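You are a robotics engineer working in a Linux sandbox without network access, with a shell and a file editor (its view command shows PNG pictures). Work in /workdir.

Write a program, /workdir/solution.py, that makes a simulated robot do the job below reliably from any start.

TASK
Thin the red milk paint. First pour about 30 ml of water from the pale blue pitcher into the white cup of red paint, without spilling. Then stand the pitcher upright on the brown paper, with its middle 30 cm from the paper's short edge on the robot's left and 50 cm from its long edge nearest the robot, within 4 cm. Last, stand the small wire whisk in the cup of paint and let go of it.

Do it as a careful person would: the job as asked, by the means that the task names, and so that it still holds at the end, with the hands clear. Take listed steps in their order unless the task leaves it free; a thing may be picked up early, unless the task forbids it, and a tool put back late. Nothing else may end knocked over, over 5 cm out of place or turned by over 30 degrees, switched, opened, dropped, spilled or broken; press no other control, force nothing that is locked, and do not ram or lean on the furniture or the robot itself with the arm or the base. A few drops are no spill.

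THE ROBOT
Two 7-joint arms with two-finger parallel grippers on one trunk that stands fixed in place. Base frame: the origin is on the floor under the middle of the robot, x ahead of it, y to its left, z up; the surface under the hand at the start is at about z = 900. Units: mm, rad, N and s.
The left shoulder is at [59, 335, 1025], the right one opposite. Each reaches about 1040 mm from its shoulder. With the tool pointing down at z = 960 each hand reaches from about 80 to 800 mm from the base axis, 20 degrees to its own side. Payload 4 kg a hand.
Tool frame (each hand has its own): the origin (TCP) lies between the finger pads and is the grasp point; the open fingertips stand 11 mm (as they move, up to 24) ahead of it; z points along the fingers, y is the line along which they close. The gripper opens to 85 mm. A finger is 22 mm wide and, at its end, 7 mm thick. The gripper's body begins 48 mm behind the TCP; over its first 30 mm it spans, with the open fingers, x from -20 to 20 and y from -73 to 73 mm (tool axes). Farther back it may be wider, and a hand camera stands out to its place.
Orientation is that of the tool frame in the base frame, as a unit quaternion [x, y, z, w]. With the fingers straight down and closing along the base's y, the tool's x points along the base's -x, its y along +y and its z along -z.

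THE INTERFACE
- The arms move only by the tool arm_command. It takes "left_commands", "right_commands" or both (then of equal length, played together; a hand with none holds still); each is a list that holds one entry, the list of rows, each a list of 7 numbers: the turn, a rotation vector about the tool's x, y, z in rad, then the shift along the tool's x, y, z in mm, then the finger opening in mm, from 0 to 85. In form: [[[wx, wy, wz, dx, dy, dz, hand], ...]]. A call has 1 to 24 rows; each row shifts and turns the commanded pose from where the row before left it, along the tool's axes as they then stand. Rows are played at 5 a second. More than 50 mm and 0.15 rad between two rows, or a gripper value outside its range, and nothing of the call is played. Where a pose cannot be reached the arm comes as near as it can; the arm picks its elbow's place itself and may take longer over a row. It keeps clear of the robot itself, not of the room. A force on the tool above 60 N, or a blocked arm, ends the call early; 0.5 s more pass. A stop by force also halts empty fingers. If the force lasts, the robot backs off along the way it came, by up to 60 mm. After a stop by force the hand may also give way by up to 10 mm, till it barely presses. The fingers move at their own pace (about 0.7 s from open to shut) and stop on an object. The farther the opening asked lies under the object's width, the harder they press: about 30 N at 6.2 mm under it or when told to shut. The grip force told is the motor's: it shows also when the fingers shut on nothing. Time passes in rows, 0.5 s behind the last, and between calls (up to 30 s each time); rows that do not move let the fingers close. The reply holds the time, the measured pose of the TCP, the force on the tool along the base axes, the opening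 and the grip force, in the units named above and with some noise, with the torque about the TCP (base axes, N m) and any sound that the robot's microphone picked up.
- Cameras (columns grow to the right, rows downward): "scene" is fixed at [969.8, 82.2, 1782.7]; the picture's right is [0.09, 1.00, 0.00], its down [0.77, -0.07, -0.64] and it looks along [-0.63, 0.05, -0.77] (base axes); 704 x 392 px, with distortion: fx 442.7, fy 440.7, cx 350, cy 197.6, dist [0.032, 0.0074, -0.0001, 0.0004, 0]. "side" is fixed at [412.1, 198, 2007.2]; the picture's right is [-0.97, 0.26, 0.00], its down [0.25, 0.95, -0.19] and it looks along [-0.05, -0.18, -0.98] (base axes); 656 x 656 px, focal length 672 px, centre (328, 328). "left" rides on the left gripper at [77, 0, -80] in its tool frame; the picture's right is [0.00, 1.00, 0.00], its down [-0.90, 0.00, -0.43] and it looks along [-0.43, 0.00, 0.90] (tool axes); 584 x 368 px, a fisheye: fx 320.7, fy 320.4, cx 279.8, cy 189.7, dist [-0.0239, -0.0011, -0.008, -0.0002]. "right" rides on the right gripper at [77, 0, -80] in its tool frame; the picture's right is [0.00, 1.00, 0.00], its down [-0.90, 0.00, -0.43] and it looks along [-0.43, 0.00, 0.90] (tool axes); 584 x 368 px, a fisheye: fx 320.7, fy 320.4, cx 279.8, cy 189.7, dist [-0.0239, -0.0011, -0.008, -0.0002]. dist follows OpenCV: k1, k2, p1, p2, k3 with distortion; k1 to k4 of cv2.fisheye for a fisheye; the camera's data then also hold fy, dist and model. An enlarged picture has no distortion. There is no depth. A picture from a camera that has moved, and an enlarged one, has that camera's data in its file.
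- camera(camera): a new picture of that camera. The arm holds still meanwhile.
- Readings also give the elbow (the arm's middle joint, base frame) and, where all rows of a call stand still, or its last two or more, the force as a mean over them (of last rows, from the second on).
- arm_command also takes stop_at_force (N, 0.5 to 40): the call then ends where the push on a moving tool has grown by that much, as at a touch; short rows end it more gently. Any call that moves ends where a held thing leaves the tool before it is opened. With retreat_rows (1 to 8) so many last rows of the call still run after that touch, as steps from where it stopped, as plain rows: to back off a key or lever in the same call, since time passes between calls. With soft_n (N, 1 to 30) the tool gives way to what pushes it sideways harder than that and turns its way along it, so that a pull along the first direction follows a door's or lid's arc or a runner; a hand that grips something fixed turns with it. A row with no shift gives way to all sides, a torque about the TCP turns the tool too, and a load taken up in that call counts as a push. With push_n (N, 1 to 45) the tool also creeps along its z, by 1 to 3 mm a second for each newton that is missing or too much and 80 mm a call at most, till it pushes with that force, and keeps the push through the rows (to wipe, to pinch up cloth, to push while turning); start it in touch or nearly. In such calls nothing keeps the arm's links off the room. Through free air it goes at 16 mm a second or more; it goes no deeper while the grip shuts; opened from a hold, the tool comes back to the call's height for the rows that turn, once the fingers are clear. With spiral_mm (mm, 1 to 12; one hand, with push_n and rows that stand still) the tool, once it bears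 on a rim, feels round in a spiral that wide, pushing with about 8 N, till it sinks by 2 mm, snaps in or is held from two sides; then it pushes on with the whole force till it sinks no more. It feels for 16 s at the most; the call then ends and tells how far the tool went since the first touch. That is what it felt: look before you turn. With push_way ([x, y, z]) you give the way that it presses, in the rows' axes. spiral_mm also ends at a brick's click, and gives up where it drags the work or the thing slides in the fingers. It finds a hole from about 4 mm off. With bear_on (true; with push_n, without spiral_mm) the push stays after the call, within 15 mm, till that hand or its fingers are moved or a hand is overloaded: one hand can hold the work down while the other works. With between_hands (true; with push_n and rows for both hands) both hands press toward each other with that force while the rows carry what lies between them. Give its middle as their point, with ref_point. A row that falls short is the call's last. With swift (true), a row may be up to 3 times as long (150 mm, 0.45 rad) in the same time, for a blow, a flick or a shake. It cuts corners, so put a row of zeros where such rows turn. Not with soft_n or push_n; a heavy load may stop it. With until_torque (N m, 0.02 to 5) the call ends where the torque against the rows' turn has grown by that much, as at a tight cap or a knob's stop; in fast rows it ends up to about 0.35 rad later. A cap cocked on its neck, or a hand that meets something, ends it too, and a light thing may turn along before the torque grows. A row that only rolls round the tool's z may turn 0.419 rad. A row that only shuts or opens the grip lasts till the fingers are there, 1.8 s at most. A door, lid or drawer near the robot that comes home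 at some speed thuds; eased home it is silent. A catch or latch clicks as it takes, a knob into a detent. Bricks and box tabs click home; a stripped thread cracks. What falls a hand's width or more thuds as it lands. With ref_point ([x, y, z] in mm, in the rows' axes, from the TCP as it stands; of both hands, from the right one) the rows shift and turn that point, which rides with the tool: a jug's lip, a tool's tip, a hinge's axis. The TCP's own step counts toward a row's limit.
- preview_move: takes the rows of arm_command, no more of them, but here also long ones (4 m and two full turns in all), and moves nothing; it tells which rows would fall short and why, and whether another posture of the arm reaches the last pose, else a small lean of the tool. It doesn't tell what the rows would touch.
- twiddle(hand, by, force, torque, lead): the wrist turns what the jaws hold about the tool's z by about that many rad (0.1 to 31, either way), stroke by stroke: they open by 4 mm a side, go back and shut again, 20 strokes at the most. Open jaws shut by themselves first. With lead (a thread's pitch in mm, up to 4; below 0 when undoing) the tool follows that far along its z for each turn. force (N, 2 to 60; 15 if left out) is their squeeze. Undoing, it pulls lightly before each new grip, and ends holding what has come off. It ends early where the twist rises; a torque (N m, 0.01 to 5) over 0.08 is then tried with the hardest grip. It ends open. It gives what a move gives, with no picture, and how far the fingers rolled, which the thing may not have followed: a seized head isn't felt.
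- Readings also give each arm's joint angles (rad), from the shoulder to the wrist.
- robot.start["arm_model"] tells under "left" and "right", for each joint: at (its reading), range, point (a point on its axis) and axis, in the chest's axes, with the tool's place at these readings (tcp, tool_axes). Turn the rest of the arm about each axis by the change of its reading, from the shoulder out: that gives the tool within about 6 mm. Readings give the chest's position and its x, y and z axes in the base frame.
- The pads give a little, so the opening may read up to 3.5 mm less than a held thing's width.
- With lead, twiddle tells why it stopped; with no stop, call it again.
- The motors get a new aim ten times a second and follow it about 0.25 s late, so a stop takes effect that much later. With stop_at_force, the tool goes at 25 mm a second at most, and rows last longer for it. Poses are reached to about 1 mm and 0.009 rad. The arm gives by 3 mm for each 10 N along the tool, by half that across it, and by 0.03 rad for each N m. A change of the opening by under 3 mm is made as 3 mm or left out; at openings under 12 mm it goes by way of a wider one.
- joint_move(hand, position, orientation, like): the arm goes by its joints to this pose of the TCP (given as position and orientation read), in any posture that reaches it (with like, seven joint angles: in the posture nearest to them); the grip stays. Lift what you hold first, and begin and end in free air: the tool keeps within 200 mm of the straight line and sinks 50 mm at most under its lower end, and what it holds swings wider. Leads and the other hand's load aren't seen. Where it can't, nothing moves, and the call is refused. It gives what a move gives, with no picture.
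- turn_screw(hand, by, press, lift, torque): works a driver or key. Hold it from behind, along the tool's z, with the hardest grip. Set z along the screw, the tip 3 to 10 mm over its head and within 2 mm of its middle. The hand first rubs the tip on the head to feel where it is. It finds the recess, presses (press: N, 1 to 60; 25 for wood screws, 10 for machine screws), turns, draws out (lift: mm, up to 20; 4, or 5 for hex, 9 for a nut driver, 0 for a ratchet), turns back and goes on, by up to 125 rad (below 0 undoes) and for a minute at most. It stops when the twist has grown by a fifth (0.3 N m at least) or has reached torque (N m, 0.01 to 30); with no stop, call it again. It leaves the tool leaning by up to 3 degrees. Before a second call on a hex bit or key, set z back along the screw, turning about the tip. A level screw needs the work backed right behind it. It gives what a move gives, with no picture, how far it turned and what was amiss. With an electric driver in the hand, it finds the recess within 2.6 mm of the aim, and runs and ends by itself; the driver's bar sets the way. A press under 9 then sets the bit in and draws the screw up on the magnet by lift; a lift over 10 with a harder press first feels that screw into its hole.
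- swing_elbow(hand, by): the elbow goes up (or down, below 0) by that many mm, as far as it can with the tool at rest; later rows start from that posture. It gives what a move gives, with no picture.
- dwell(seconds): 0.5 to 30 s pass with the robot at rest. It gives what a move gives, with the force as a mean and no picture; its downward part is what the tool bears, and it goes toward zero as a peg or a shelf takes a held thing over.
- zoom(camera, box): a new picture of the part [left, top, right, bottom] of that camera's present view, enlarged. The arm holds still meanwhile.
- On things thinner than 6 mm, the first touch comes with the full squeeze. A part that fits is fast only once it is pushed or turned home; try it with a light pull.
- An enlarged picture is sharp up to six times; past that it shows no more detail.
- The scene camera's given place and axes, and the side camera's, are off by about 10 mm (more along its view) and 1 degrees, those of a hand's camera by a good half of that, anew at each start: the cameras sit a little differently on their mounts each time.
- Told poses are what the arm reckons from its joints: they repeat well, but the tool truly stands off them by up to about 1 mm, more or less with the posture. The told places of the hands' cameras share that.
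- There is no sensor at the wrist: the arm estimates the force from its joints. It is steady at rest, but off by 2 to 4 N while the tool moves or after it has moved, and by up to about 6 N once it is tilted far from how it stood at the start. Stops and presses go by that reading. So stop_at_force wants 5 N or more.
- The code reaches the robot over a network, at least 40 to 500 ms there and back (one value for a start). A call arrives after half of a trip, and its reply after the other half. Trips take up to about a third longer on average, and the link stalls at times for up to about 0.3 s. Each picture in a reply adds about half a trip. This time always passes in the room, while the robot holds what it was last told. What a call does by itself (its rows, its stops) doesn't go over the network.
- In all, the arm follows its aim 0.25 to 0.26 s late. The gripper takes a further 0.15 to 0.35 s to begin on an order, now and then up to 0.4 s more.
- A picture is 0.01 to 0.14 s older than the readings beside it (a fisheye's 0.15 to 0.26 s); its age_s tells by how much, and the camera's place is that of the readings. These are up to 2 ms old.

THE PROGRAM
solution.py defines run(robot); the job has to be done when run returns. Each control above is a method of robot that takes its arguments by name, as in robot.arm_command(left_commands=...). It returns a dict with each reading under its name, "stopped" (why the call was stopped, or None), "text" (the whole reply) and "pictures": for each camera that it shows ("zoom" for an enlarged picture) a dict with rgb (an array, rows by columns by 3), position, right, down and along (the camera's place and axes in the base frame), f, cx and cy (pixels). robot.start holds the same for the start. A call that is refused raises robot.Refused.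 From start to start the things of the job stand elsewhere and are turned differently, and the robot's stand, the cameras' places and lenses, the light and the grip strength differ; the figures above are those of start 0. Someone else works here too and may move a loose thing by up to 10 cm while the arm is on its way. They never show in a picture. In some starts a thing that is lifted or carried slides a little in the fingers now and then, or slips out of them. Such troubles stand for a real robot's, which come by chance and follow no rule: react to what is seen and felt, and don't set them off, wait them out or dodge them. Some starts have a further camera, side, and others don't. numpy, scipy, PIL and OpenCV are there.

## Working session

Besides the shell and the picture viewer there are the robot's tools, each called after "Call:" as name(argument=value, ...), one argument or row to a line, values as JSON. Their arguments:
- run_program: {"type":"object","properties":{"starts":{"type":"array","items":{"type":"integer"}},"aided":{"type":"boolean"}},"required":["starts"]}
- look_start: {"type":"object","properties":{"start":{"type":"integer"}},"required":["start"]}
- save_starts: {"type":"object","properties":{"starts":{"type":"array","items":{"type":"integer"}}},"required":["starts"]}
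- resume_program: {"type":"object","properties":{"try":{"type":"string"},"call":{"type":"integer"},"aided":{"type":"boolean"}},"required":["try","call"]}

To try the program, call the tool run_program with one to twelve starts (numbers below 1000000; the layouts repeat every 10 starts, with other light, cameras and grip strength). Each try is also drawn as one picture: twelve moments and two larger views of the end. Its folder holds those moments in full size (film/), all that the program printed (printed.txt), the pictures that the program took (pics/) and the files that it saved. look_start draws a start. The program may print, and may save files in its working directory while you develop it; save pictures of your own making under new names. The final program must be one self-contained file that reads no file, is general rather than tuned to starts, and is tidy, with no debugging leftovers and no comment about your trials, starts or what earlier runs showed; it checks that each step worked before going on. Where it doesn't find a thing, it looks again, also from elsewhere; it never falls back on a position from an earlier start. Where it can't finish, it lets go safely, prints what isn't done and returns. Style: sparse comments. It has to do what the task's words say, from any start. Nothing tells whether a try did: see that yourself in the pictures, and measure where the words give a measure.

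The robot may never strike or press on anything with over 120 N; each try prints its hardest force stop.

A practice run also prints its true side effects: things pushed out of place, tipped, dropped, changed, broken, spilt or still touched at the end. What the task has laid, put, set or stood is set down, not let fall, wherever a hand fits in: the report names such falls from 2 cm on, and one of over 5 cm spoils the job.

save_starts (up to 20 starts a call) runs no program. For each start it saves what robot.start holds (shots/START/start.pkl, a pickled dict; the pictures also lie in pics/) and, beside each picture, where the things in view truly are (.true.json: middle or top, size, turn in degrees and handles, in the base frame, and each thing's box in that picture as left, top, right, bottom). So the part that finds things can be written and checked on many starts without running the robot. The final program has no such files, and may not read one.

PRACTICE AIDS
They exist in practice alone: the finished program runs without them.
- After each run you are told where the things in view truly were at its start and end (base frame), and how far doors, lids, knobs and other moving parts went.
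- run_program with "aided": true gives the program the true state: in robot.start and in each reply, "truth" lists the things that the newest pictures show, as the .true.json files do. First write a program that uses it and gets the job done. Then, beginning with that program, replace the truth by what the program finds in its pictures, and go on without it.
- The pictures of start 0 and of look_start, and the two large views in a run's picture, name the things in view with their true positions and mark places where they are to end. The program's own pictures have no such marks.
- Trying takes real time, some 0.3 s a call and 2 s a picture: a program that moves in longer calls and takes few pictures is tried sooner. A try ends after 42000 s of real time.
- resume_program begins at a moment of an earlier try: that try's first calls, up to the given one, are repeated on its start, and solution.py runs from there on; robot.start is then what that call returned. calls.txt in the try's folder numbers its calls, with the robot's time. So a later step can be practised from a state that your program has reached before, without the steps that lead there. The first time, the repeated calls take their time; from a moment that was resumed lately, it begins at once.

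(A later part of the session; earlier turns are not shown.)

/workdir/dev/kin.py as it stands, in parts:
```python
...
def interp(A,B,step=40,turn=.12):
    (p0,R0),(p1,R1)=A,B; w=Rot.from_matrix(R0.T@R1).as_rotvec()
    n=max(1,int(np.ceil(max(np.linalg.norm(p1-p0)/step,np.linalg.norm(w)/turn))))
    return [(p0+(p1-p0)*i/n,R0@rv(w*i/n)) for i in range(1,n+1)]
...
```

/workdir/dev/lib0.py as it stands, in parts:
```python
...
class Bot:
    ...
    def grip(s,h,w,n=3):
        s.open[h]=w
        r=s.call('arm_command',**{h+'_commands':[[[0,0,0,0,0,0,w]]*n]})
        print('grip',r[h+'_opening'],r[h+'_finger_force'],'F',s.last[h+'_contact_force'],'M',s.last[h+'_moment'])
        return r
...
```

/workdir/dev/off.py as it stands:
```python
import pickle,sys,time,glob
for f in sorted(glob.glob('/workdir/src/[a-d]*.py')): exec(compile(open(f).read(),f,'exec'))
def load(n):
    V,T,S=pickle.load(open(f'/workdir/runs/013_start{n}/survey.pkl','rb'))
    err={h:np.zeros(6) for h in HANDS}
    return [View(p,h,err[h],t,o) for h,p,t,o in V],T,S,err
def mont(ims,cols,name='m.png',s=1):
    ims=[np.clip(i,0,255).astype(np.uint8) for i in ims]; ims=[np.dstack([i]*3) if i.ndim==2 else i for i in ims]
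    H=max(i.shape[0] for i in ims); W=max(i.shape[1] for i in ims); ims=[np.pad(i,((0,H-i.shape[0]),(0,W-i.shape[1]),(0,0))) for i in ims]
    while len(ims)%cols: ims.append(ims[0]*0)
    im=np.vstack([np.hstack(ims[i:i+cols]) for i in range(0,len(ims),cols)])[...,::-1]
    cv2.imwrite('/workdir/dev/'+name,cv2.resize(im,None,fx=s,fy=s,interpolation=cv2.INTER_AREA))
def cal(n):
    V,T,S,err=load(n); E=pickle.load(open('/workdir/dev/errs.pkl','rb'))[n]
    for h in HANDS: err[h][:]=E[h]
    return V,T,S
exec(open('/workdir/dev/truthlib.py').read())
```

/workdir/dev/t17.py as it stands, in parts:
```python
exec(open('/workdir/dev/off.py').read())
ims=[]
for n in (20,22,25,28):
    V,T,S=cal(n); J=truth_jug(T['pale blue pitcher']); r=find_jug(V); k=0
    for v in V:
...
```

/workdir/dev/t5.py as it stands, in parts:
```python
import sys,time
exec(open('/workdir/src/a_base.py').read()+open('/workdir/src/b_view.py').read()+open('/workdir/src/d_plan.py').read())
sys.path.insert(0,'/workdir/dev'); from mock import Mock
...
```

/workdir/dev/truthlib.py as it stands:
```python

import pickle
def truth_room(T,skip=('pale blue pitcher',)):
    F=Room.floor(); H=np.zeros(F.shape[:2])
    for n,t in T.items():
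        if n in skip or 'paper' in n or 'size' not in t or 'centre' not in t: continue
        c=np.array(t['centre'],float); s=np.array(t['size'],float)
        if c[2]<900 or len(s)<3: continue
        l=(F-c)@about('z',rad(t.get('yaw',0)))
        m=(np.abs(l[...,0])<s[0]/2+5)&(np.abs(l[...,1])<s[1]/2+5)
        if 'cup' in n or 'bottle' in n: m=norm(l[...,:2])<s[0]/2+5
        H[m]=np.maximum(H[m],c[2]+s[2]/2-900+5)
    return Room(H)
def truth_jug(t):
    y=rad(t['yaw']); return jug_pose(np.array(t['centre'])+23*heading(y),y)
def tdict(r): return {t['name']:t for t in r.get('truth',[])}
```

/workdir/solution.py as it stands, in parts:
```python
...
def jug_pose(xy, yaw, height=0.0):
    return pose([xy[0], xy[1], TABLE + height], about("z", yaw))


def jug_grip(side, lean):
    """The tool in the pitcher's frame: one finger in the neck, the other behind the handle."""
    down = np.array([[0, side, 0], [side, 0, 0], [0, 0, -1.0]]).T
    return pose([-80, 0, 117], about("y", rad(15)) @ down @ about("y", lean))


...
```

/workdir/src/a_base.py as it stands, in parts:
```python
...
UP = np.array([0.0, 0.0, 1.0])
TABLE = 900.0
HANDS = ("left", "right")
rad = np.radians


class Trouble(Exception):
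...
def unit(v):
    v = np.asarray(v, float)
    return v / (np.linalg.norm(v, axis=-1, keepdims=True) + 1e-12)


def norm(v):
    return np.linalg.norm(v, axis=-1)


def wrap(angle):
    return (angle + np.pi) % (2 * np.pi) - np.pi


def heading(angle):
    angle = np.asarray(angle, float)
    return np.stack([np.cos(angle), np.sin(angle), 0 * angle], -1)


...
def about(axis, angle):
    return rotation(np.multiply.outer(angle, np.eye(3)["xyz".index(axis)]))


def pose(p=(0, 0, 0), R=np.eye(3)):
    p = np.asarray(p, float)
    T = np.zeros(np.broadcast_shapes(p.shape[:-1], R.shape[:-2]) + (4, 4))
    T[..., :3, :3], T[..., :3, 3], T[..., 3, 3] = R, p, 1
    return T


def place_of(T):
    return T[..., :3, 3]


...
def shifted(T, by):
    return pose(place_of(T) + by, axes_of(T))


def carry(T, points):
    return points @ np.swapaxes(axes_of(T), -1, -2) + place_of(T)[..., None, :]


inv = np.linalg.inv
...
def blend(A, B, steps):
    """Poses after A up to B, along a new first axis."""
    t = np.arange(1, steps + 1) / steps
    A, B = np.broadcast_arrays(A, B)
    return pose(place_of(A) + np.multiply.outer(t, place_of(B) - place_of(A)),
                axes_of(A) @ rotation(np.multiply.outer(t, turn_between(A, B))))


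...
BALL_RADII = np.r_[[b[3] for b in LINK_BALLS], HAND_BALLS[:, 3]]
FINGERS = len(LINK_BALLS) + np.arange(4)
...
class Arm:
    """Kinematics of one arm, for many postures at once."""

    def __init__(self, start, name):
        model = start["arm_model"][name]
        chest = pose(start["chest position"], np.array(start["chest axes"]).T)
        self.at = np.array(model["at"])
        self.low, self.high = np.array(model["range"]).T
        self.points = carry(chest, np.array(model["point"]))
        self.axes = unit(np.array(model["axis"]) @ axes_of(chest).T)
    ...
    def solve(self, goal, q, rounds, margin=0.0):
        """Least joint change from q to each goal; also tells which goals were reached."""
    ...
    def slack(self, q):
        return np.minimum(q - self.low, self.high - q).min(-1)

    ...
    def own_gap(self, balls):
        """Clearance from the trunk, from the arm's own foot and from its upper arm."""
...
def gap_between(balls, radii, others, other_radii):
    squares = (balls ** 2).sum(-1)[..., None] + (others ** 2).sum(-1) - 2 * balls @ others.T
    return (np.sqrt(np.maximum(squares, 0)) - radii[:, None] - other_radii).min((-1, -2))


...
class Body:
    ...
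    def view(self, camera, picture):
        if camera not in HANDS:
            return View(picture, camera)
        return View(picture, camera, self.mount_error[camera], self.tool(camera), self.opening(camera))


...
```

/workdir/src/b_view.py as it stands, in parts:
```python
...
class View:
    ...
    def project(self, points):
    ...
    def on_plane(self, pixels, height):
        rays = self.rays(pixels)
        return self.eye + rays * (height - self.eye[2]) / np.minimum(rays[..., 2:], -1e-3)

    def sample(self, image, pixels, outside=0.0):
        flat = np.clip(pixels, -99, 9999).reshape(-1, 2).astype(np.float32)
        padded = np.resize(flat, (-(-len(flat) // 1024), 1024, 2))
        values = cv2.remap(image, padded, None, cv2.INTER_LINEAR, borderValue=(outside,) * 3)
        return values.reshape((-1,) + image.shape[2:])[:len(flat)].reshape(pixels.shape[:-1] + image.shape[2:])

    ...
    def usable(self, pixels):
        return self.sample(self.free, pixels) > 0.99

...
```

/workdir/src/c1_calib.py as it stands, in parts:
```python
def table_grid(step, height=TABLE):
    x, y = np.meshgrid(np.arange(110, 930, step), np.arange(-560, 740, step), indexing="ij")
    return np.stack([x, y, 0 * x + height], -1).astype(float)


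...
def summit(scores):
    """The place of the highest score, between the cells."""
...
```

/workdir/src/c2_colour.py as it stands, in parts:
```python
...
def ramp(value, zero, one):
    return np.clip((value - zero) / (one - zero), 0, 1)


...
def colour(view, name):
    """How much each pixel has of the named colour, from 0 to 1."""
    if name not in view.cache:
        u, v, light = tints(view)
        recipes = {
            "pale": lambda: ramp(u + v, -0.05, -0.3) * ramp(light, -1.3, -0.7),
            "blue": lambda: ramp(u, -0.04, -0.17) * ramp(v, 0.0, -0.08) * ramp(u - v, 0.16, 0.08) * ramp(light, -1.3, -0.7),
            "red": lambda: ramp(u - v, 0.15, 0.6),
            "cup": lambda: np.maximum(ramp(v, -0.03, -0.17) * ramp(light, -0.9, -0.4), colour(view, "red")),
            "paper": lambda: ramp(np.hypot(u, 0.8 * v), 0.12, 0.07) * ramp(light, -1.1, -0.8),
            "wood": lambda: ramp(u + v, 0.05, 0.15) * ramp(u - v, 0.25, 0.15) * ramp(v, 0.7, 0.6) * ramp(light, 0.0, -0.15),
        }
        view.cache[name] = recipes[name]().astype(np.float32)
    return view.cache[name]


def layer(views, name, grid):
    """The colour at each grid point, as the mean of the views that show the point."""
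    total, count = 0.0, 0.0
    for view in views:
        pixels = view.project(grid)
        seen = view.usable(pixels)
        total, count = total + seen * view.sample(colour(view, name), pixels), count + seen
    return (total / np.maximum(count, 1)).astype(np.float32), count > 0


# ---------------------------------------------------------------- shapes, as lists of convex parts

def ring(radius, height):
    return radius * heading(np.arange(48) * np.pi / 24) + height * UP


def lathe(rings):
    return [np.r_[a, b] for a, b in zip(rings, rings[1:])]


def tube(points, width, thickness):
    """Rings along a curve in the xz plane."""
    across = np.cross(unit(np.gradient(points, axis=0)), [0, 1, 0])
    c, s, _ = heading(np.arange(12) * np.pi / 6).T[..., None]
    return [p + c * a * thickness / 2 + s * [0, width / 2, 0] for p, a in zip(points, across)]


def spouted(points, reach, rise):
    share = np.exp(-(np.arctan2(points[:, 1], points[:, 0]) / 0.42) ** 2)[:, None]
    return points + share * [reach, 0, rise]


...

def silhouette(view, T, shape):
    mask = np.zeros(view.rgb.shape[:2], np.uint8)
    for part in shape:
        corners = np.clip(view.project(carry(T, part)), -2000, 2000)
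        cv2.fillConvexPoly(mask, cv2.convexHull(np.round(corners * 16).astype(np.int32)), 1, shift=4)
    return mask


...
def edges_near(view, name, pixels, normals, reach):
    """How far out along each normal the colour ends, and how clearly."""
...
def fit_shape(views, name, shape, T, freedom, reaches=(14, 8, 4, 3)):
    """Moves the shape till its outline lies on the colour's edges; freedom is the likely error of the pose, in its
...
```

View /workdir/dev/m.png

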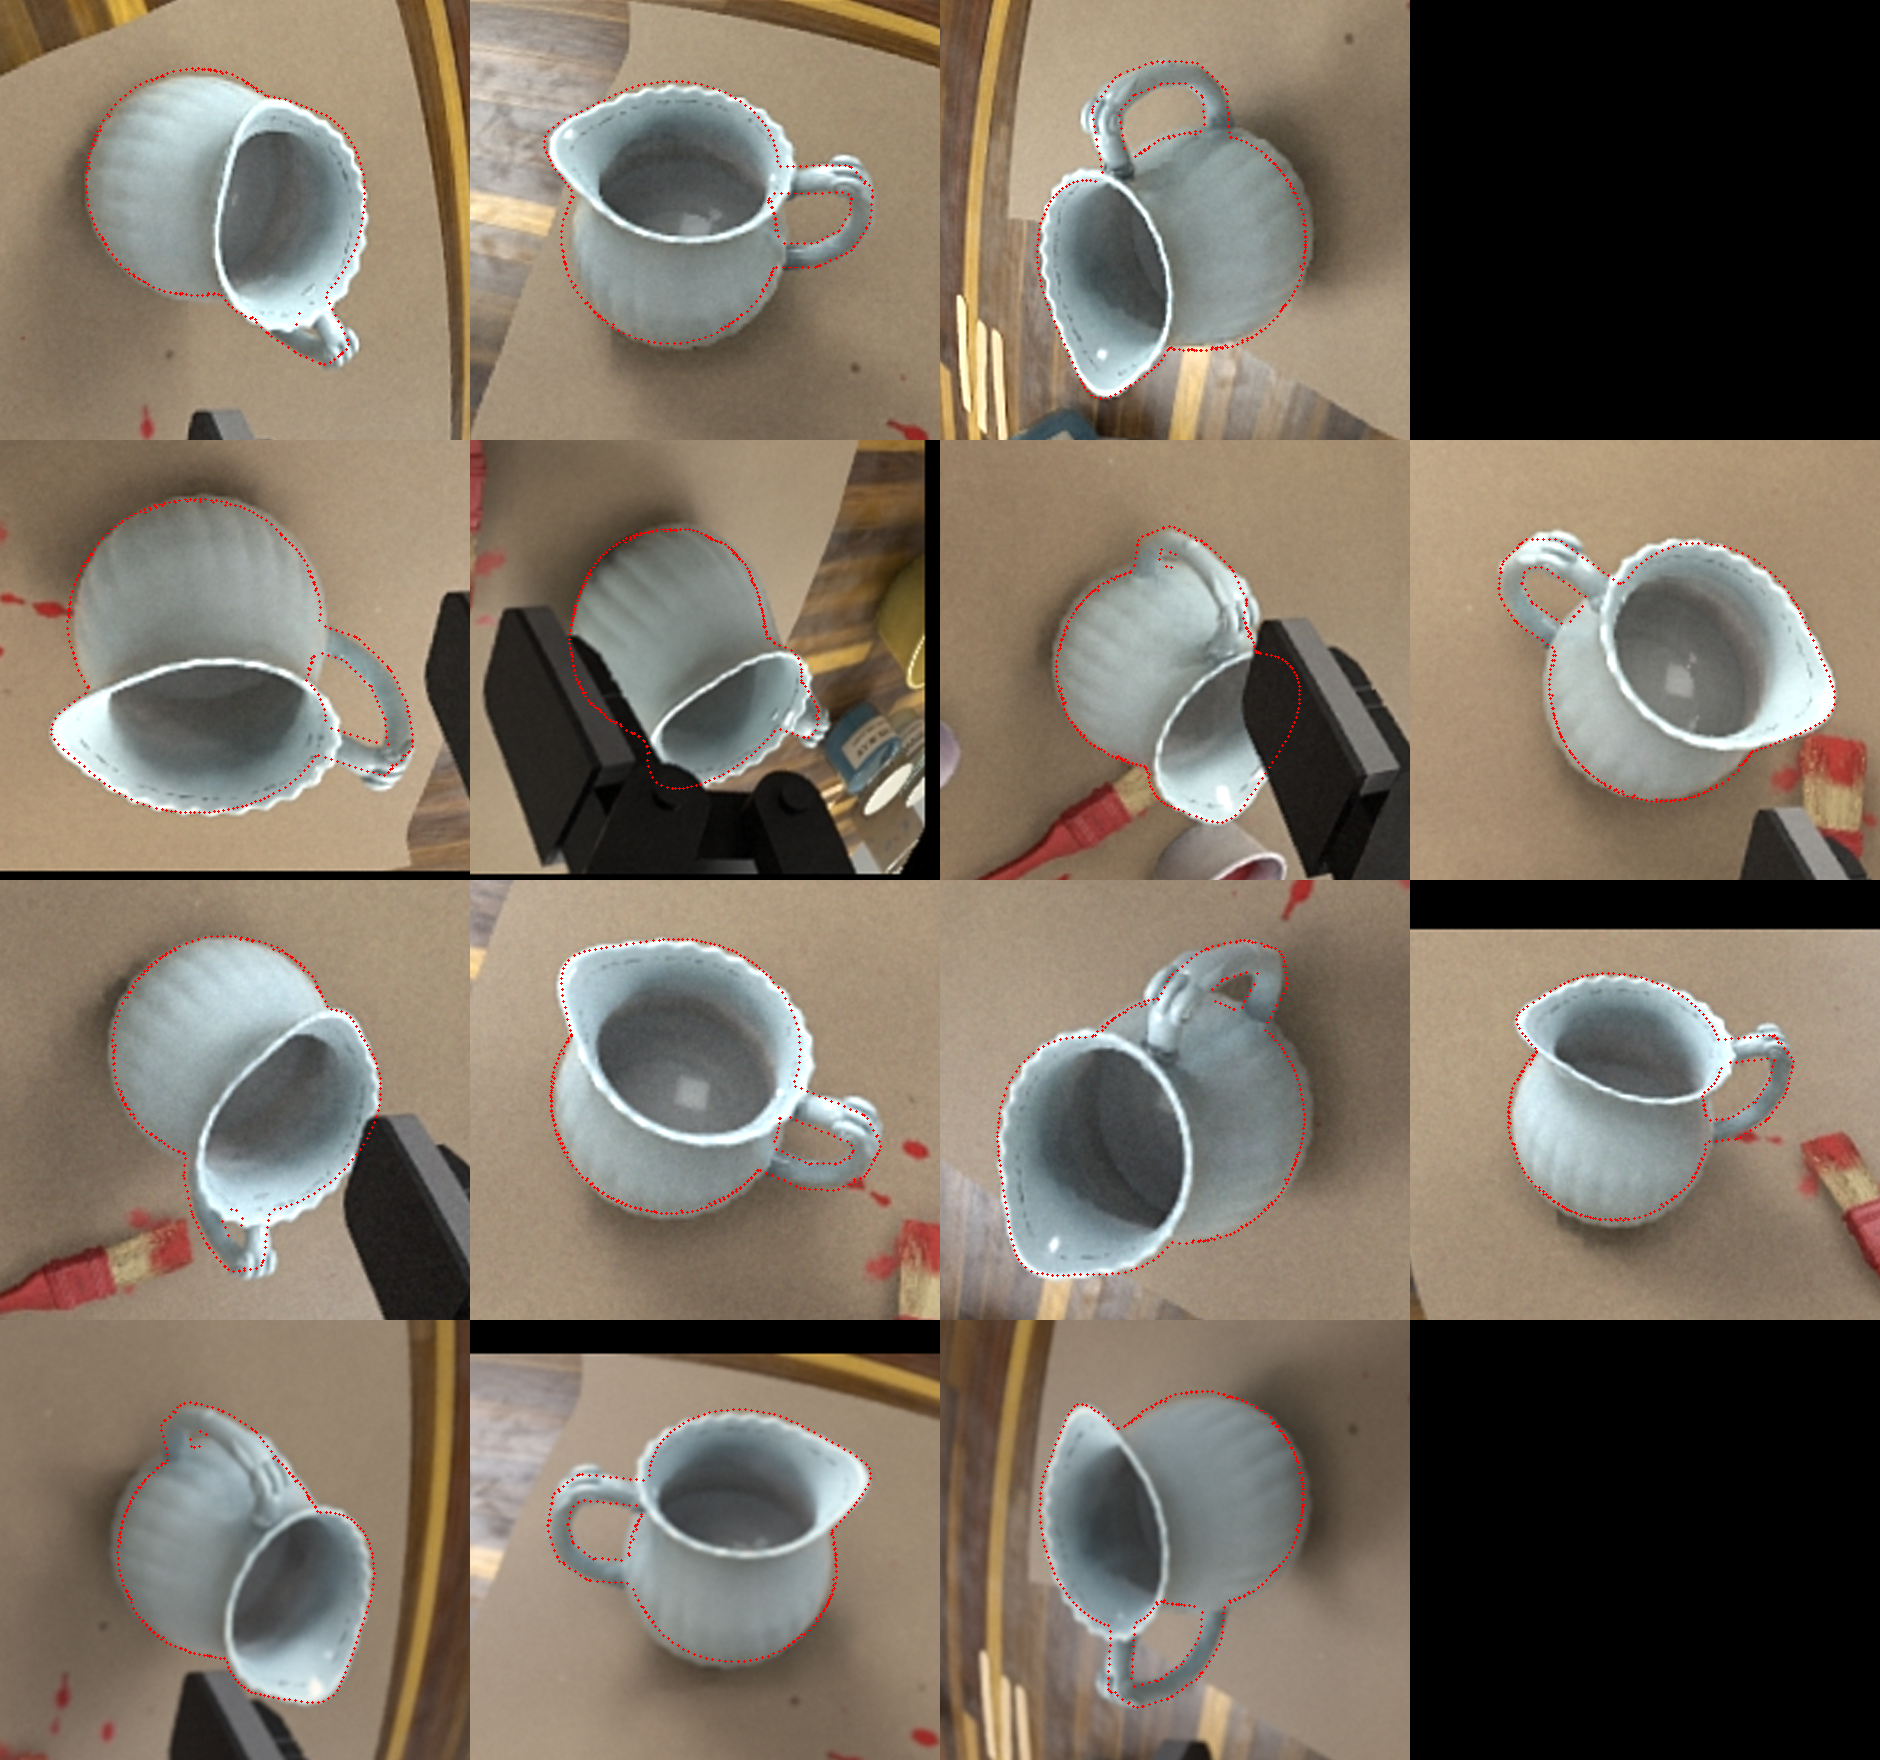

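```bash
cd /workdir; cat > dev/t18.py <<'E'
exec(open('/workdir/dev/off.py').read())
np.set_printoptions(precision=1,suppress=True,linewidth=160)
HZ=[0,15,30,45,60,75,90,105,116]; AZ=[0,7.5,15,30,60,90,135,180]
p0=dict(r=[42,53,62,66,67,63,57,50,48.],o=[-3,0.],rr=[68,67,63,57,54,54,54,55.],rz=[148,147,146,143,141,141,143,145.],
 h=[-62,46,-92,55,-105,78,-107,105,-102,130,-95,146,-80,142,-52,130.],hy=[0,0.],hw=[16,12.],sy=[0.])
keys=list(p0); x0=np.concatenate([p0[k] for k in keys]); N=len(x0)
def unpack(x):
    i=np.cumsum([0]+[len(p0[k]) for k in keys]); return {k:x[a:b] for k,a,b in zip(keys,i,i[1:])}
def model(x):
    p=unpack(x); a=np.arange(48)*np.pi/24; d=np.degrees(np.abs(wrap(a)))
    rings=[ring(r,z)+[*p['o'],0] for r,z in zip(p['r'],HZ)]
    rim=heading(a)*np.interp(d,AZ,p['rr'])[:,None]+np.interp(d,AZ,p['rz'])[:,None]*UP+[0,p['sy'][0],0]
    mid=(rings[-1]+rim)/2; mid[:,:2]=.7*rings[-1][:,:2]+.3*rim[:,:2]
    h=p['h'].reshape(-1,2); H=np.c_[h[:,0],np.interp(h[:,1],[50,140],p['hy']),h[:,1]]
    return lathe(rings+[mid,rim])+lathe(tube(H,*p['hw']))
def outline_idx(view,T,shape):
    I=[];normals=[];off=0
    for part in shape:
        pixels=view.project(carry(T,part)); order=cv2.convexHull(pixels.astype(np.float32),returnPoints=False).ravel()
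        for a,b in zip(order,np.roll(order,-1)):
            side=pixels[b]-pixels[a]; n=min(int(norm(side)/3)+1,30)
            for t in (np.arange(n)+.5)/n: I.append((off+a,off+b,t)); normals.append(unit([side[1],-side[0]]))
        off+=len(part)
    I=np.array(I); normals=np.array(normals); P=np.concatenate(shape); pts=P[I[:,0].astype(int)]*(1-I[:,2:])+P[I[:,1].astype(int)]*I[:,2:]
    px=view.project(carry(T,pts)); mask=silhouette(view,T,shape).astype(np.float32)
    o=(view.sample(mask,px+1.8*normals)<.1)&(view.sample(mask,px+5*normals)<.1)
    return I[o],normals[o],px[o]
D=[]
for n in range(20,30):
    V,T,S=cal(n); J=truth_jug(T['pale blue pitcher']); D.append((J,[v for v in V if norm(v.eye-place_of(J))<620]))
x=np.r_[np.zeros(N),np.zeros(30)]
def poses(x): return [J@pose([e[0],e[1],0],about('z',rad(e[2]*.4))) for (J,_),e in zip(D,x[N:].reshape(-1,3))]
for reach in (7,5,4,4):
    sh=model(x0+x[:N]); F=[]
    for k,(J,(_,V)) in enumerate(zip(poses(x),D)):
        for v in V:
            I,nm,px=outline_idx(v,J,sh); sc=v.focal[0]/norm(place_of(J)-v.eye); out,cl=edges_near(v,'blue',px,nm,max(reach*sc,3)); g=cl>.3
            if g.sum(): F.append((k,v,I[g],nm[g],(px*nm).sum(1)[g]+out[g]))
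    def res(x):
        P=np.concatenate(model(x0+x[:N])); Js=poses(x)
        return np.concatenate([((v.project(carry(Js[k],P[I[:,0].astype(int)]*(1-I[:,2:])+P[I[:,1].astype(int)]*I[:,2:]))*nm).sum(1)-at) for k,v,I,nm,at in F])
    f=optimize.least_squares(lambda x:np.r_[res(x),x[:N]*.5,x[N:]*2],x,loss='soft_l1',max_nfev=8); x=f.x; print(np.median(np.abs(res(x))),len(f.fun))
for k,v in unpack(x0+x[:N]).items(): print(k,v)
print(x[N:].reshape(-1,3).T)
E
time python -W ignore dev/t18.py
```

```text
0.4234756547485574 11941
0.37519960449562717 11704
0.3600316914838828 11595
0.35178798560514224 11627
r [42.3 55.9 63.7 66.6 66.6 64.1 58.8 53.4 48.5]
o [-3.4 -0.1]
rr [68.7 67.4 64.  55.3 51.9 51.6 56.9 62.2]
rz [147.3 146.5 146.6 143.4 142.6 140.8 143.3 145.5]
h [ -63.8   38.9  -91.    60.2 -102.5   78.9 -106.3  103.   -99.4  135.   -87.7  151.7  -88.4  152.8  -55.5  124.2]
hy [ 0.  -0.2]
hw [16.4 13.2]
sy [-0.]
[[-1.3  0.3 -0.  -0.2 -1.   0.6  0.3 -1.8 -0.4  0.5]
 [-0.3  0.3  0.4  1.3 -0.9 -0.   0.1 -0.6 -0.2  0.1]
 [-0.2  0.4  0.2 -0.7 -0.   2.   0.2 -1.3  0.1  0.2]]
real	0m26.525s
user	0m27.966s
sys	0m0.472s
```

```bash
cd /workdir; mkdir -p old; cp -r src old/src1; python - <<'E'
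import re
s=open('src/c2_colour.py').read()
s=s.replace('''            "cup": lambda: np.maximum(ramp(v, -0.03, -0.17) * ramp(light, -0.9, -0.4), colour(view, "red")),
''','').replace('''            "wood": lambda: ramp(u + v, 0.05, 0.15) * ramp(u - v, 0.25, 0.15) * ramp(v, 0.7, 0.6) * ramp(light, 0.0, -0.15),
''','')
a=s.index('def spouted'); b=s.index('def silhouette')
s=s[:a]+'''def jug_rings():
    """The pitcher's frame: origin under the body's axis, x toward the spout."""
    rings = [ring(radius, height) for height, radius in [
        (0, 42), (15, 56), (30, 63.7), (45, 66.6), (60, 66.6), (75, 64), (90, 58.8), (105, 53.4), (116, 48.5)]]
    angle, knots = np.abs(np.degrees(wrap(np.arange(48) * np.pi / 24))), [0, 7.5, 15, 30, 60, 90, 135, 180]
    rim = ring(1, 1) * np.interp(angle, knots, [72, 70.8, 67.3, 58.2, 53.6, 51.6, 54.5, 58.8])[:, None]
    rim[:, 2] = np.interp(angle, knots, [147, 146.5, 146.5, 143.5, 142.5, 141, 143.3, 145.5])
    return rings + [rings[-1] + (rim - rings[-1]) * [0.3, 0.3, 0.5], rim]


JUG_LIP = np.array([72, 0, 147.0])
JUG_MIDDLE = np.array([-12, 0, 0.0])
JUG_HANDLE = np.array([[-60, 0, 39], [-88, 0, 60], [-99, 0, 79], [-103, 0, 103], [-96, 0, 135], [-85, 0, 150], [-72, 0, 140],
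                       [-52, 0, 125.0]])
JUG_BODY = lathe(jug_rings())
JUG_EAR = lathe(tube(JUG_HANDLE, 16, 13))
JUG = JUG_BODY + JUG_EAR
CUP_RIM, CUP_RADIUS = 75.0, 57.0
# The whisk's frame: origin in the middle of the handle, x toward the wires.
WHISK_HANDLE = lathe(tube(np.array([[-42, 0, 0], [42, 0, 0.0]]), 11, 11))
WHISK_HEAD = np.array([104.5, 0, 0])
SHAPES = {"pitcher": JUG, "cup": lathe([ring(46, 0), ring(60, CUP_RIM)]),
          "whisk": WHISK_HANDLE + lathe(tube(np.array([[42, 0, 0], [125, 0, 0.0]]), 34, 34))}


'''+s[b:]
a=s.index('def layer'); b=s.index('# ---------------------------------------------------------------- shapes')
s=s[:a]+'''def layer(views, name, grid):
    """The colour at each grid point, as the mean of the views that show the point."""
    total, count = 0.0, 0.0
    for view in views:
        pixels = view.project(grid)
        seen = view.usable(pixels)
        total, count = total + seen * view.sample(colour(view, name), pixels), count + seen
    return (total / np.maximum(count, 1)).astype(np.float32), count > 0


'''+s[b:]
open('src/c2_colour.py','w').write(s)
E
cat > src/c3_find.py <<'E'


# ---------------------------------------------------------------- finding things

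def disc(inner, outer, step):
    reach = np.arange(-(outer // step), outer // step + 1) * step
    distance = np.hypot(*np.meshgrid(reach, reach))
    kernel = ((distance >= inner) & (distance <= outer)).astype(np.float32)
    return kernel / kernel.sum()


def best_spot(score, grid):
    i = np.unravel_index(score.argmax(), score.shape)
    return grid[i], score[i]


def find_jug(views):
    step = 5.0
    grid = table_grid(step)
    score = sum(cv2.filter2D(layer(views, "blue", grid + height * UP)[0], -1, disc(0, radius, step))
                for height, radius in ((20, 52), (60, 64), (120, 48))) / 3
    spot, score = best_spot(score, grid)
    if score < 0.45:
        return None
    views = sorted(views, key=lambda view: norm(view.eye - spot))[:6]
    T, _ = fit_shape(views, "blue", JUG_BODY, pose(spot), [20, 20, 0, 0, 0, 0], (25, 10))
    turned, covered = T @ pose(R=about("z", rad(np.arange(0, 360, 8.0)))), 0
    for view in views:
        gain = (2 * colour(view, "blue") - 0.8) * view.free * (1 - silhouette(view, T, JUG_BODY[:-2]))
        covered = covered + np.array([gain[silhouette(view, J, JUG_BODY[-2:] + JUG_EAR) > 0].sum() for J in turned])
    return refind_jug(views, turned[covered.argmax()])


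def refind_jug(views, T):
    T, share = fit_shape(views, "blue", JUG, T, [15, 15, 0, 0, 0, 0.2])
    return T if share > 0.55 else None


def find_cup(views):
    """A pale rim with red paint under it."""
    step = 4.0
    grid = table_grid(step)
    paint = cv2.filter2D(layer(views, "red", grid + 44 * UP)[0], -1, disc(0, 40, step))
    rim = cv2.filter2D(layer(views, "pale", grid + CUP_RIM * UP)[0], -1, disc(50, 60, step))
    spot, score = best_spot(np.minimum(paint, 0.6) * rim, grid)
    return refind_cup(views, pose(spot)) if score > 0.12 else None


def refind_cup(views, T):
    """Lays a ring on the bright ridge of the rim."""
    reach = np.arange(-95, 96.0)
    grid = place_of(T) + np.stack(np.meshgrid(reach, reach, CUP_RIM, indexing="ij"), -1)[:, :, 0]
    total, weights = 0.0, 1e-9
    for view in views:
        pixels = view.project(grid)
        image = view.sample(np.log(view.rgb[..., 2] + 8), pixels)
        ridge = np.clip(10 * (cv2.GaussianBlur(image, (0, 0), 1) - cv2.GaussianBlur(image, (0, 0), 4)), -1, 1)
        weight = ndimage.minimum_filter(view.usable(pixels), 7) * (300 / norm(view.eye - place_of(T))) ** 4
        total, weights = total + weight * ridge, weights + weight
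    kernel = disc(CUP_RADIUS - 1.5, CUP_RADIUS + 1.5, 1.0)
    shown = cv2.filter2D((weights > 1e-6).astype(np.float32), -1, kernel)
    score = (cv2.filter2D((total / weights).astype(np.float32), -1, kernel) / np.maximum(shown, 0.4))[65:-65, 65:-65]
    peak = summit(score)
    return None if peak is None or score.max() < 0.45 else shifted(T, np.r_[peak - 30, 0])


def find_whisk(views):
    """The whisk lying on the table: a thin red bar with pale wires at one end."""
    step = 2.0
    grid = table_grid(step, TABLE + 8)
    red, pale = layer(views, "red", grid)[0], layer(views, "pale", grid)[0]
    i, j = np.nonzero(red > 0.5)
    if not len(i):
        return None
    yaws = rad(np.arange(0, 360, 4.0))

    def probe(image, xs, ys):
        offsets = np.einsum("yab,pb->pya", about("z", yaws), [[x, y, 0] for x in xs for y in ys]) / step
        padded = np.pad(image, 60)
        return sum(padded[i[:, None] + 60 + o[:, 0], j[:, None] + 60 + o[:, 1]] for o in np.round(offsets).astype(int)) / len(offsets)

    length = np.linspace(-36, 36, 7)
    score = probe(red, length, [0]) - probe(red, length, [-10, 10]) - probe(red, [-50, 52, 60], [0]) \
        + np.minimum(probe(pale, [52, 60, 68, 76], [-2, 2]), 0.4)
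    k, y = np.unravel_index(score.argmax(), score.shape)
    if score[k, y] < 0.6:
        return None
    return refind_whisk(views, pose(grid[i[k], j[k]], about("z", yaws[y]) @ about("y", -rad(4.5))))


def refind_whisk(views, T):
    T, share = fit_shape(views, "red", WHISK_HANDLE, T, [6, 6, 0, 0, 0, 0.1], (7, 4, 3))
    return T if share > 0.55 else None


FIND = {"pitcher": find_jug, "cup": find_cup, "whisk": find_whisk}
REFIND = {"pitcher": refind_jug, "cup": refind_cup, "whisk": refind_whisk}


def largest(mask):
    labels, _ = ndimage.label(ndimage.binary_opening(mask, iterations=2))
    return labels == 1 + np.bincount(labels.ravel(), minlength=2)[1:].argmax()


def fit_line(along, across):
    """Slope and offset of the line that most of the points lie on."""
    offsets = across - np.outer(np.linspace(-0.3, 0.3, 61), along)
    votes = np.exp(-0.5 * ((offsets[:, :, None] - offsets[:, None]) / 6) ** 2).sum(2)
    s, k = np.unravel_index(votes.argmax(), votes.shape)
    close = np.abs(offsets[s] - offsets[s, k]) < 12
    return np.polyfit(along[close], across[close], 1)


def find_stand(views):
    """The place on the paper where the pitcher is to stand."""
    step = 4.0
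    grid = table_grid(step) - [30, 0, 0]
    paper, seen = layer(views, "paper", grid)
    sheet = largest(paper > 0.5)
    rows, columns = np.flatnonzero(sheet.sum(1) > 40), np.flatnonzero(sheet.sum(0) > 40)
    last, first = sheet.shape[1] - 1 - sheet[rows, ::-1].argmax(1), sheet[:, columns].argmax(0)
    left = grid[rows, last][seen[rows, np.minimum(last + 3, sheet.shape[1] - 1)]]
    near = grid[first, columns][seen[np.maximum(first - 3, 0), columns]]
    if min(len(left), len(near)) < 30:
        return None
    (a, left_at), (b, near_at) = fit_line(left[:, 0], left[:, 1] + step / 2), fit_line(near[:, 1], near[:, 0] - step / 2)
    return np.r_[np.linalg.solve([[-a, 1], [1, -b]], [left_at - FROM_LEFT * np.hypot(1, a), near_at + FROM_NEAR * np.hypot(1, b)]), TABLE]


def height_map(views, things):
    """Heights of what else is on the table: space is taken where no view shows paper through it."""
    floor = Room.floor()
    sheet = np.argwhere(largest(layer(views, "paper", floor)[0] > 0.4))[:, ::-1].astype(np.int32)
    sheet = cv2.fillConvexPoly(np.zeros(floor.shape[:2], np.float32), cv2.convexHull(sheet), 1)
    inner = cv2.erode(sheet, np.ones((3, 3)))
    cells = floor[:, :, None] + (np.arange(22) + 0.5)[:, None] * Room.CELL * UP
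    clear, taken = 0, 0
    for view in views:
        pixels = view.project(cells)
        known = cv2.dilate(sum(silhouette(view, T, SHAPES[name]) for name, T in things.items()), np.ones((9, 9)))
        ground = (view.on_plane(pixels, TABLE) - Room.LOW)[..., 1::-1] / Room.CELL
        telling = (view.sample(view.free * (known == 0), pixels) > 0.99) & (view.sample(inner, ground) > 0.5)
        bare = view.sample(cv2.erode(colour(view, "paper"), np.ones((3, 3))), pixels) > 0.5
        clear, taken = clear + (telling & bare), taken + (telling & ~bare)
    heights = np.cumprod((clear == 0) & (taken >= 2), 2).sum(2) * Room.CELL
    heights[:, np.flatnonzero(sheet.sum(0) > 20).max() + 9:] = UNSURVEYED_HEIGHT
    return ndimage.maximum_filter(heights, 3)


def paint_levels(view, cup, facing, low, high):
    """The height at which the paint ends on the cup's inner wall, at several places round the heading given."""
    heights = low[:, None] + np.arange(0, high, 0.1)
    directions = heading(facing[:, None] + rad(np.linspace(-4, 4, 7)))
    points = place_of(cup) + directions[:, :, None] * (43 + 0.11 * heights)[:, None, :, None] + heights[:, None, :, None] * UP
    rgb = view.sample(view.rgb, view.project(points)).mean(1) + 4
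    rise = ndimage.gaussian_filter1d(np.log(rgb[..., 1] / rgb[..., 0]), 6, axis=1, order=1, mode="nearest")
    return heights[np.arange(len(heights)), rise.argmax(1)]
E
cat > src/d_plan.py <<'E'


# ---------------------------------------------------------------- planning

BALLS = {
    "pitcher": np.array([[0, 0, 66, 65], [0, 0, 110, 50], [48, 0, 131, 15], [65, 0, 142, 7]]
                        + [[*p, 26] for p in np.r_[ring(33, 26)[::6], ring(42, 48)[::6]]]
                        + [[*p, 10] for p in ring(46, 136)[::5]] + [[*p, 11] for p in JUG_HANDLE]),
    "cup": np.array([[*p, 24] for p in np.r_[ring(38, 55)[::4], ring(28, 22)[::8]]]),
    "whisk": np.array([[-38, 0, 0, 7], [-12, 0, 0, 7], [14, 0, 0, 7], [40, 0, 0, 7], [72, 0, 0, 12], [104, 0, 0, 17.0]])}
CARRY_HEIGHT = 18.0
FIRST_TILT, MOST_TILT = rad(38), rad(78)
TILTS = np.linspace(0, MOST_TILT, 7)[1:]


def angles_of(T):
    """Heading and downward tilt of a pose's x."""
    return np.arctan2(-T[..., 0, 1], T[..., 1, 1]), np.arctan2(-T[..., 2, 0], T[..., 2, 2])


def jug_grip(side, lean):
    """The tool in the pitcher's frame: one finger in the neck, the other behind the handle."""
    down = np.array([[0, side, 0], [side, 0, 0], [0, 0, -1.0]]).T
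    return pose([-76.5, 0, 117], about("y", rad(15)) @ down @ about("y", lean))


def whisk_grip(side, lean):
    return pose([-18, 0, 17], about("y", -lean) @ np.diag([side, -side, -1.0]))


def pouring(cup, yaw, tilt):
    """The pitcher's pose at a tilt, with its lip toward the cup's middle and its belly clear of the rim."""
    yaw, tilt = np.broadcast_arrays(yaw, tilt)
    back = np.interp(np.degrees(tilt), [0, 15, 30, 45, 60], [85, 66, 40, 19, 13])
    high = np.interp(np.degrees(tilt), [0, 15, 30, 45, 60, 75], [147 + CARRY_HEIGHT, 163, 153, 127, 108, 102])
    R = about("z", yaw) @ about("y", tilt)
    return pose(place_of(cup) - heading(yaw) * back[..., None] + high[..., None] * UP - R @ JUG_LIP, R)


def pressing(cup, bearing, pitch):
    """The tool that comes from this bearing and lays its open fingers on the cup's rim."""
    R = about("z", bearing + np.pi) @ about("y", pitch) @ np.array([[0, 0, 1], [0, -1, 0], [1, 0, 0.0]]).T
    return pose(place_of(cup) + CUP_RIM * UP + 24 * heading(bearing) + R @ [11, 0, -2], R)


def whisk_in_cup(cup, bearing, roll, above=0.0):
    """The whisk with its wires on the cup's bottom and its handle on the rim, or on its way there."""
    R = about("z", bearing + np.pi) @ about("y", rad(41)) @ about("x", roll)
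    return pose(place_of(cup) + (24 + above) * UP - max(24 - above / 3, 0) * heading(bearing) - R @ WHISK_HEAD, R)


class Room:
    """Distances to whatever stands on the table, from a map of heights and from balls."""
    CELL = 10.0
    LOW = np.array([60.0, -700.0, TABLE])
    SHAPE = (92, 150, 30)

    def __init__(self, heights):
        self.balls, self.radii = np.array([[0, 0, -9e3]]), np.zeros(1)
        solid = np.arange(self.SHAPE[2]) * self.CELL <= np.broadcast_to(heights, self.SHAPE[:2])[..., None]
        self.field = ndimage.distance_transform_edt(~solid).astype(np.float32) * self.CELL

    @classmethod
    def floor(cls):
        return cls.LOW + np.stack(np.meshgrid(*map(np.arange, cls.SHAPE[:2]), 0, indexing="ij"), -1)[:, :, 0] * cls.CELL

    def beside(self, balls, radii):
        room = copy.copy(self)
        room.balls, room.radii = np.r_[self.balls, balls], np.r_[self.radii, radii]
        return room

    def holding(self, name, T):
        return self.beside(carry(T, BALLS[name][:, :3]), BALLS[name][:, 3])

    def gap(self, points, radii):
        at = (points - self.LOW) / self.CELL
        inside = np.clip(at, 0, np.array(self.SHAPE) - 1)
        distance = ndimage.map_coordinates(self.field, np.moveaxis(inside, -1, 0), order=1)
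        standing = (np.hypot(distance, norm(at - inside) * self.CELL) - radii).min(-1)
        return np.minimum(standing, gap_between(points, radii, self.balls, self.radii))

    def gap_of(self, name, T):
        return self.gap(carry(T, BALLS[name][:, :3]), BALLS[name][:, 3])


class Ways(dict):
    """Ways to do a step, as arrays with one entry for each way. Ease below 0 is unfit, 1 is ample."""
    __getattr__ = dict.__getitem__

    def __call__(self, index):
        return Ways({key: value[index] for key, value in self.items()})

    @property
    def merit(self):
        return np.sqrt(np.maximum(self.ease, 0)) - self.cost

    def best(self, count, kind=None):
        """The best that are fit; only one of each kind, if kinds are given."""
        order = np.argsort(-self.merit)
        order = order[self.ease[order] > 0]
        if kind is not None:
            order = order[np.sort(np.unique(np.round(kind[order]), axis=0, return_index=True)[1])]
        return self(order[:count])

    def times(self, options):
        """Each of these ways with each of the options."""
        i, j = combinations(np.arange(len(self.ease)), np.arange(len(options.ease)))
        a, b = self(i), options(j)
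        return Ways({**a, **b}, ease=np.minimum(a.ease, b.ease), cost=a.cost + b.cost)


def combinations(*lists):
    return [grid.ravel() for grid in np.meshgrid(*lists, indexing="ij")]


def ease_of(arm, q, room, opening, fingers=True):
    """How well a posture keeps off joint limits, full stretch and obstacles."""
    balls = arm.balls(q, opening)
    keep = np.ones(len(BALL_RADII), bool)
    keep[:3], keep[FINGERS] = False, fingers
    return np.min([(arm.slack(q) - 0.08) / 0.25, (np.abs(q[:, 3]) - 0.3) / 0.4, (arm.own_gap(balls) - 25) / 50,
                   (room.gap(balls[:, keep], BALL_RADII[keep]) - 8) / 30, np.ones(len(q))], 0)


def track(arm, q, ease, paths, room, opening, fingers=True):
    """Follows tool paths (ways x steps) as the arm would; gives the postures and each way's least ease."""
    postures, q, ease = np.zeros(paths.shape[:2] + (7,)), q.copy(), ease.copy()
    for step in range(paths.shape[1]):
        live = np.flatnonzero(ease > 0)
        if len(live):
            new, reached = arm.solve(paths[live, step], q[live], 4)
            reached &= np.abs(new - q[live]).max(1) < 0.9
            ease[live] = np.minimum(ease[live], np.where(reached, ease_of(arm, new, room, opening, fingers), -1))
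            q[live] = new
        postures[:, step] = q
    return postures, ease


def approaches(arm, near, work, ready, cost, room, opening):
    """Ways to the work poses: by the joints to an entry posture, then straight to ready and on to the work."""
    q, i = arm.postures(work, near, 12)
    entry = shifted(ready, 50 * UP + 30 * unit((arm.shoulder - place_of(ready)) * [1, 1, 0]))
    paths = np.concatenate([work[None], blend(work, ready, 3), blend(ready, entry, 1)]).swapaxes(0, 1)[i]
    postures, ease = track(arm, q, np.ones(len(q)), paths, room, opening, False)
    return Ways(index=i, q=q, entry=postures[:, -1], approach=postures, ready=ready[i], ease=ease, cost=cost[i])


def grasps(arm, near, name, T, room):
    if name == "pitcher":
        side, lean = combinations([1, -1], rad([0, -13, 13, -25, 25]))
        grips, back, opening = np.array(list(map(jug_grip, side, lean))), 80, 85
    else:
        side, lean = combinations([1, -1], rad([0, 20]))
        grips, back, opening = np.array(list(map(whisk_grip, side, lean))), 110, 30
    ways = approaches(arm, near, T @ grips, T @ grips @ pose([0, 0, -back]), 0.8 * lean ** 2, room, opening)
    ways["grip"] = grips[ways.index]
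    return ways.best(48, np.c_[ways.index, ways.q[:, [0, 2, 4]] * 1.5])


def holds(arm, near, cup, room):
    bearing, pitch = combinations(rad(np.arange(0, 360, 10.0)), rad([8, 16]))
    work = pressing(cup, bearing, pitch)
    ways = approaches(arm, near, work, shifted(work, 70 * UP + 50 * heading(bearing)), pitch, room, 85)
    ways.update(bearing=bearing[ways.index], pitch=pitch[ways.index])
    return ways.best(90, np.c_[ways.index, ways.q[:, 4] > 0, ways.q[:, 2] > 0])


def jug_routes(start, ends, swing, bow, room, steps=12):
    """Upright pitcher paths that turn by swing and bow sideways, as low as the things under them allow."""
    t = np.arange(steps + 1) / steps
    a, b = place_of(start), place_of(ends)[:, None]
    places = a + (b - a) * t[:, None] + np.cross(UP, unit(b - a)) * np.outer(bow, np.sin(np.pi * t))[..., None]
    places[..., 2] = TABLE + CARRY_HEIGHT
    paths = pose(places, about("z", angles_of(start)[0] + np.outer(swing, t)))
    lifts = np.array([0, 15, 30, 45.0])
    clear = np.array([room.gap_of("pitcher", shifted(paths, lift * UP)) > 12 for lift in lifts[:-1]] + [np.ones(places.shape[:2])])
    lift = ndimage.maximum_filter1d(lifts[clear.argmax(0)], 3, axis=1)
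    paths = shifted(paths, lift[..., None] * UP)
    return Ways(route=paths, swing=swing, ease=np.minimum(room.gap_of("pitcher", paths).min(1) / 10, 1),
                cost=lift.mean(1) / 200 + np.abs(bow) / 2000 + np.abs(swing) / 40)


SWINGS, BOWS = combinations(rad(np.arange(-270, 271, 15.0)), [0, -90, 90, -180, 180])


def carried(arm, ways, paths, room, opening):
    ways["postures"], ways["ease"] = track(arm, ways.q, ways.ease, paths @ ways.grip[:, None], room, opening)
    ways["path"] = paths
    return ways


def pours(arm, ways, jug, cup, room):
    yaw = angles_of(jug)[0] + SWINGS
    routes = jug_routes(jug, pouring(cup, yaw, 0), SWINGS, BOWS, room.holding("cup", cup))
    tipping = pouring(cup, yaw[:, None], TILTS)
    rise = place_of(routes.route)[:, -1, 2] - TABLE - CARRY_HEIGHT
    tipping = shifted(tipping, np.outer(rise, np.maximum(1 - TILTS / FIRST_TILT, 0))[..., None] * UP)
    routes.update(yaw=yaw, tipping=tipping, ease=np.minimum(routes.ease, room.gap_of("pitcher", tipping).min(1) / 10))
    ways = ways.times(routes.best(110))
    return carried(arm, ways, np.concatenate([ways.route, ways.tipping], 1), room.holding("cup", cup), 60)


def placings(arm, ways, jug, spot, room):
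    turned = about("z", angles_of(jug)[0] + SWINGS)
    routes = jug_routes(jug, pose(spot - turned @ JUG_MIDDLE, turned), SWINGS, BOWS, room)
    ways = ways.times(routes.best(110))
    down = ways.route[:, -1].copy()
    down[:, 2, 3] = TABLE
    away = down @ ways.grip @ pose([0, 0, -80]) @ inv(ways.grip)
    return carried(arm, ways, np.concatenate([ways.route, down[:, None], away[:, None]], 1), room, 60)


def dips(arm, ways, whisk, cup, room):
    bearing, roll = combinations(rad(np.arange(0, 360, 15.0)), rad([0, -25, 25, -50, 50]))
    lifted, over, inside = shifted(whisk, 130 * UP), whisk_in_cup(cup, bearing, roll, 120), whisk_in_cup(cup, bearing, roll)
    paths = np.concatenate([[lifted + 0 * over], blend(lifted, over, 8), [whisk_in_cup(cup, bearing, roll, 60), inside]]).swapaxes(0, 1)
    ease = np.minimum(room.gap_of("whisk", paths[:, :-1]).min(1) / 12, 1)
    ways = ways.best(20).times(Ways(handle=bearing, roll=roll, route=paths, ease=ease, cost=0.15 * roll ** 2))
    away = ways.route[:, -1] @ ways.grip @ pose([0, 0, -60]) @ inv(ways.grip)
    return carried(arm, ways, np.concatenate([ways.route, away[:, None]], 1), room, 20)


def handle_clears(handle, bearing):
    return np.abs(wrap(handle - bearing)) > rad(112)


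def sweep(arm, ways, name, opening):
    """The balls that the arm and the thing in its hand pass through, with some air round the arm's."""
    postures = np.concatenate([ways.approach[:, ::2], ways.postures], 1)
    links = arm.balls(postures.reshape(-1, 7), opening)[:, 5:].reshape(len(postures), -1, 3)
    path = ways.path[:, :-2] if name == "whisk" else ways.path[:, 8:]
    thing = carry(path, BALLS[name][:, :3]).reshape(len(postures), -1, 3)
    radii = np.r_[np.tile(BALL_RADII[5:] + 8, postures.shape[1]), np.tile(BALLS[name][:, 3], path.shape[1])]
    return np.concatenate([links, thing], 1).astype(np.float32), radii.astype(np.float32)


def leaving_room(ways, holder, worker, steps):
    """Rates each hold by the best ways that it leaves the other arm for its steps."""
    balls = holder.balls(ways.q)[:, 3:].astype(np.float32)
    for name, options in steps.items():
        swept, radii = sweep(worker, options, name, 60 if name == "pitcher" else 20)
        for k, own in enumerate(balls):
            ease = np.minimum(options.ease, gap_between(swept, radii, own, BALL_RADII[3:].astype(np.float32)) / 20)
            if name == "whisk":
                ease[~handle_clears(options.handle, ways.bearing[k])] = -1
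            left = Ways(options, ease=ease).best(1)
            if len(left.ease):
                ways.cost[k] += (1 - left.merit[0]) * (1 if name == "pitcher" else 0.5)
            else:
                ways.cost[k] += 9 if name == "pitcher" else 2
    return ways
E
python - <<'E'
s=open('/workdir/src/a_base.py').read()
s=s.replace('''TABLE = 900.0
''','''TABLE = 900.0
POUR_ML = 30.0
FROM_LEFT, FROM_NEAR = 300.0, 500.0
UNSURVEYED_HEIGHT = 80.0
''')
open('/workdir/src/a_base.py','w').write(s)
s=open('/workdir/dev/truthlib.py').read()
s=s.replace('+23*heading(y),y)','+19.6*heading(y),y)').replace('def truth_jug','def jug_pose(xy,yaw): return pose([xy[0],xy[1],TABLE],about("z",yaw))\ndef truth_jug')
open('/workdir/dev/truthlib.py','w').write(s)
E
cat > dev/t19.py <<'E'
exec(open('/workdir/dev/off.py').read())
sys.path.insert(0,'/workdir/dev'); from mock import Mock
R={}
for n in range(20,30):
    V,T,S=cal(n); t=time.time(); at={k:f(V) for k,f in FIND.items()}; stand=find_stand(V)
    d=inv(truth_jug(T['pale blue pitcher']))@at['pitcher']; o=np.array(T['mini whisk']['centre'][:2])-[316,-49]
    print(n,'jug',np.round(d[:2,3],1),'%.1f'%np.degrees(angles_of(d)[0]),'cup',None if at['cup'] is None else np.round(place_of(at['cup'])[:2]-T['paint cup']['centre'][:2],1),'whisk',np.round(place_of(at['whisk'])[:2]-T['mini whisk']['centre'][:2],1),np.round(stand[:2]-o-[648,75]),'%.1f'%(time.time()-t))
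    at['cup']=pose([*T['paint cup']['centre'][:2],TABLE])
    H=height_map(V,at); H[:,:32]=np.minimum(H[:,:32],40); R[n%10]=(at,stand,H)
pickle.dump(R,open('/workdir/dev/rooms.pkl','wb'))
E
python -W ignore dev/t19.py
```

```text
20 jug [-1.5 -0.4] 0.2 cup [1.2 1.6] whisk [-34.6   4.9] [16. -8.] 2.5
21 jug [0.2 0.2] 0.2 cup [1.1 0.5] whisk [-36.2   4.5] [12. -5.] 2.5
22 jug [0.  0.1] -0.0 cup [ 0.8 -0.4] whisk [-36.8   3.5] [13. -5.] 2.5
23 jug [-0.4  1.2] -0.5 cup [-1.8  2.4] whisk [-38.1   6.1] [12. -6.] 2.4
24 jug [-1.1 -1. ] 0.2 cup [ 0.7 -0.6] whisk [-36.2   3.7] [14. -5.] 2.4
25 jug [ 0.6 -0.2] 0.8 cup [ 0.2 -2. ] whisk [-36.9   2.9] [12. -4.] 2.4
26 jug [0.4 0.2] 0.2 cup [1.2 0.7] whisk [-35.7   4.7] [14.  2.] 2.4
27 jug [-2.3 -0.9] -1.1 cup [-0.1 -0.2] whisk [-35.8   4.2] [14. -5.] 2.4
28 jug [-0.4 -0. ] -0.1 cup [1.1 1.8] whisk [-35.9   4.7] [14. -7.] 2.4
29 jug [0.5 0.1] 0.2 cup [ 0.8 -2.2] whisk [-36.5   2.9] [13. -6.] 2.4
```

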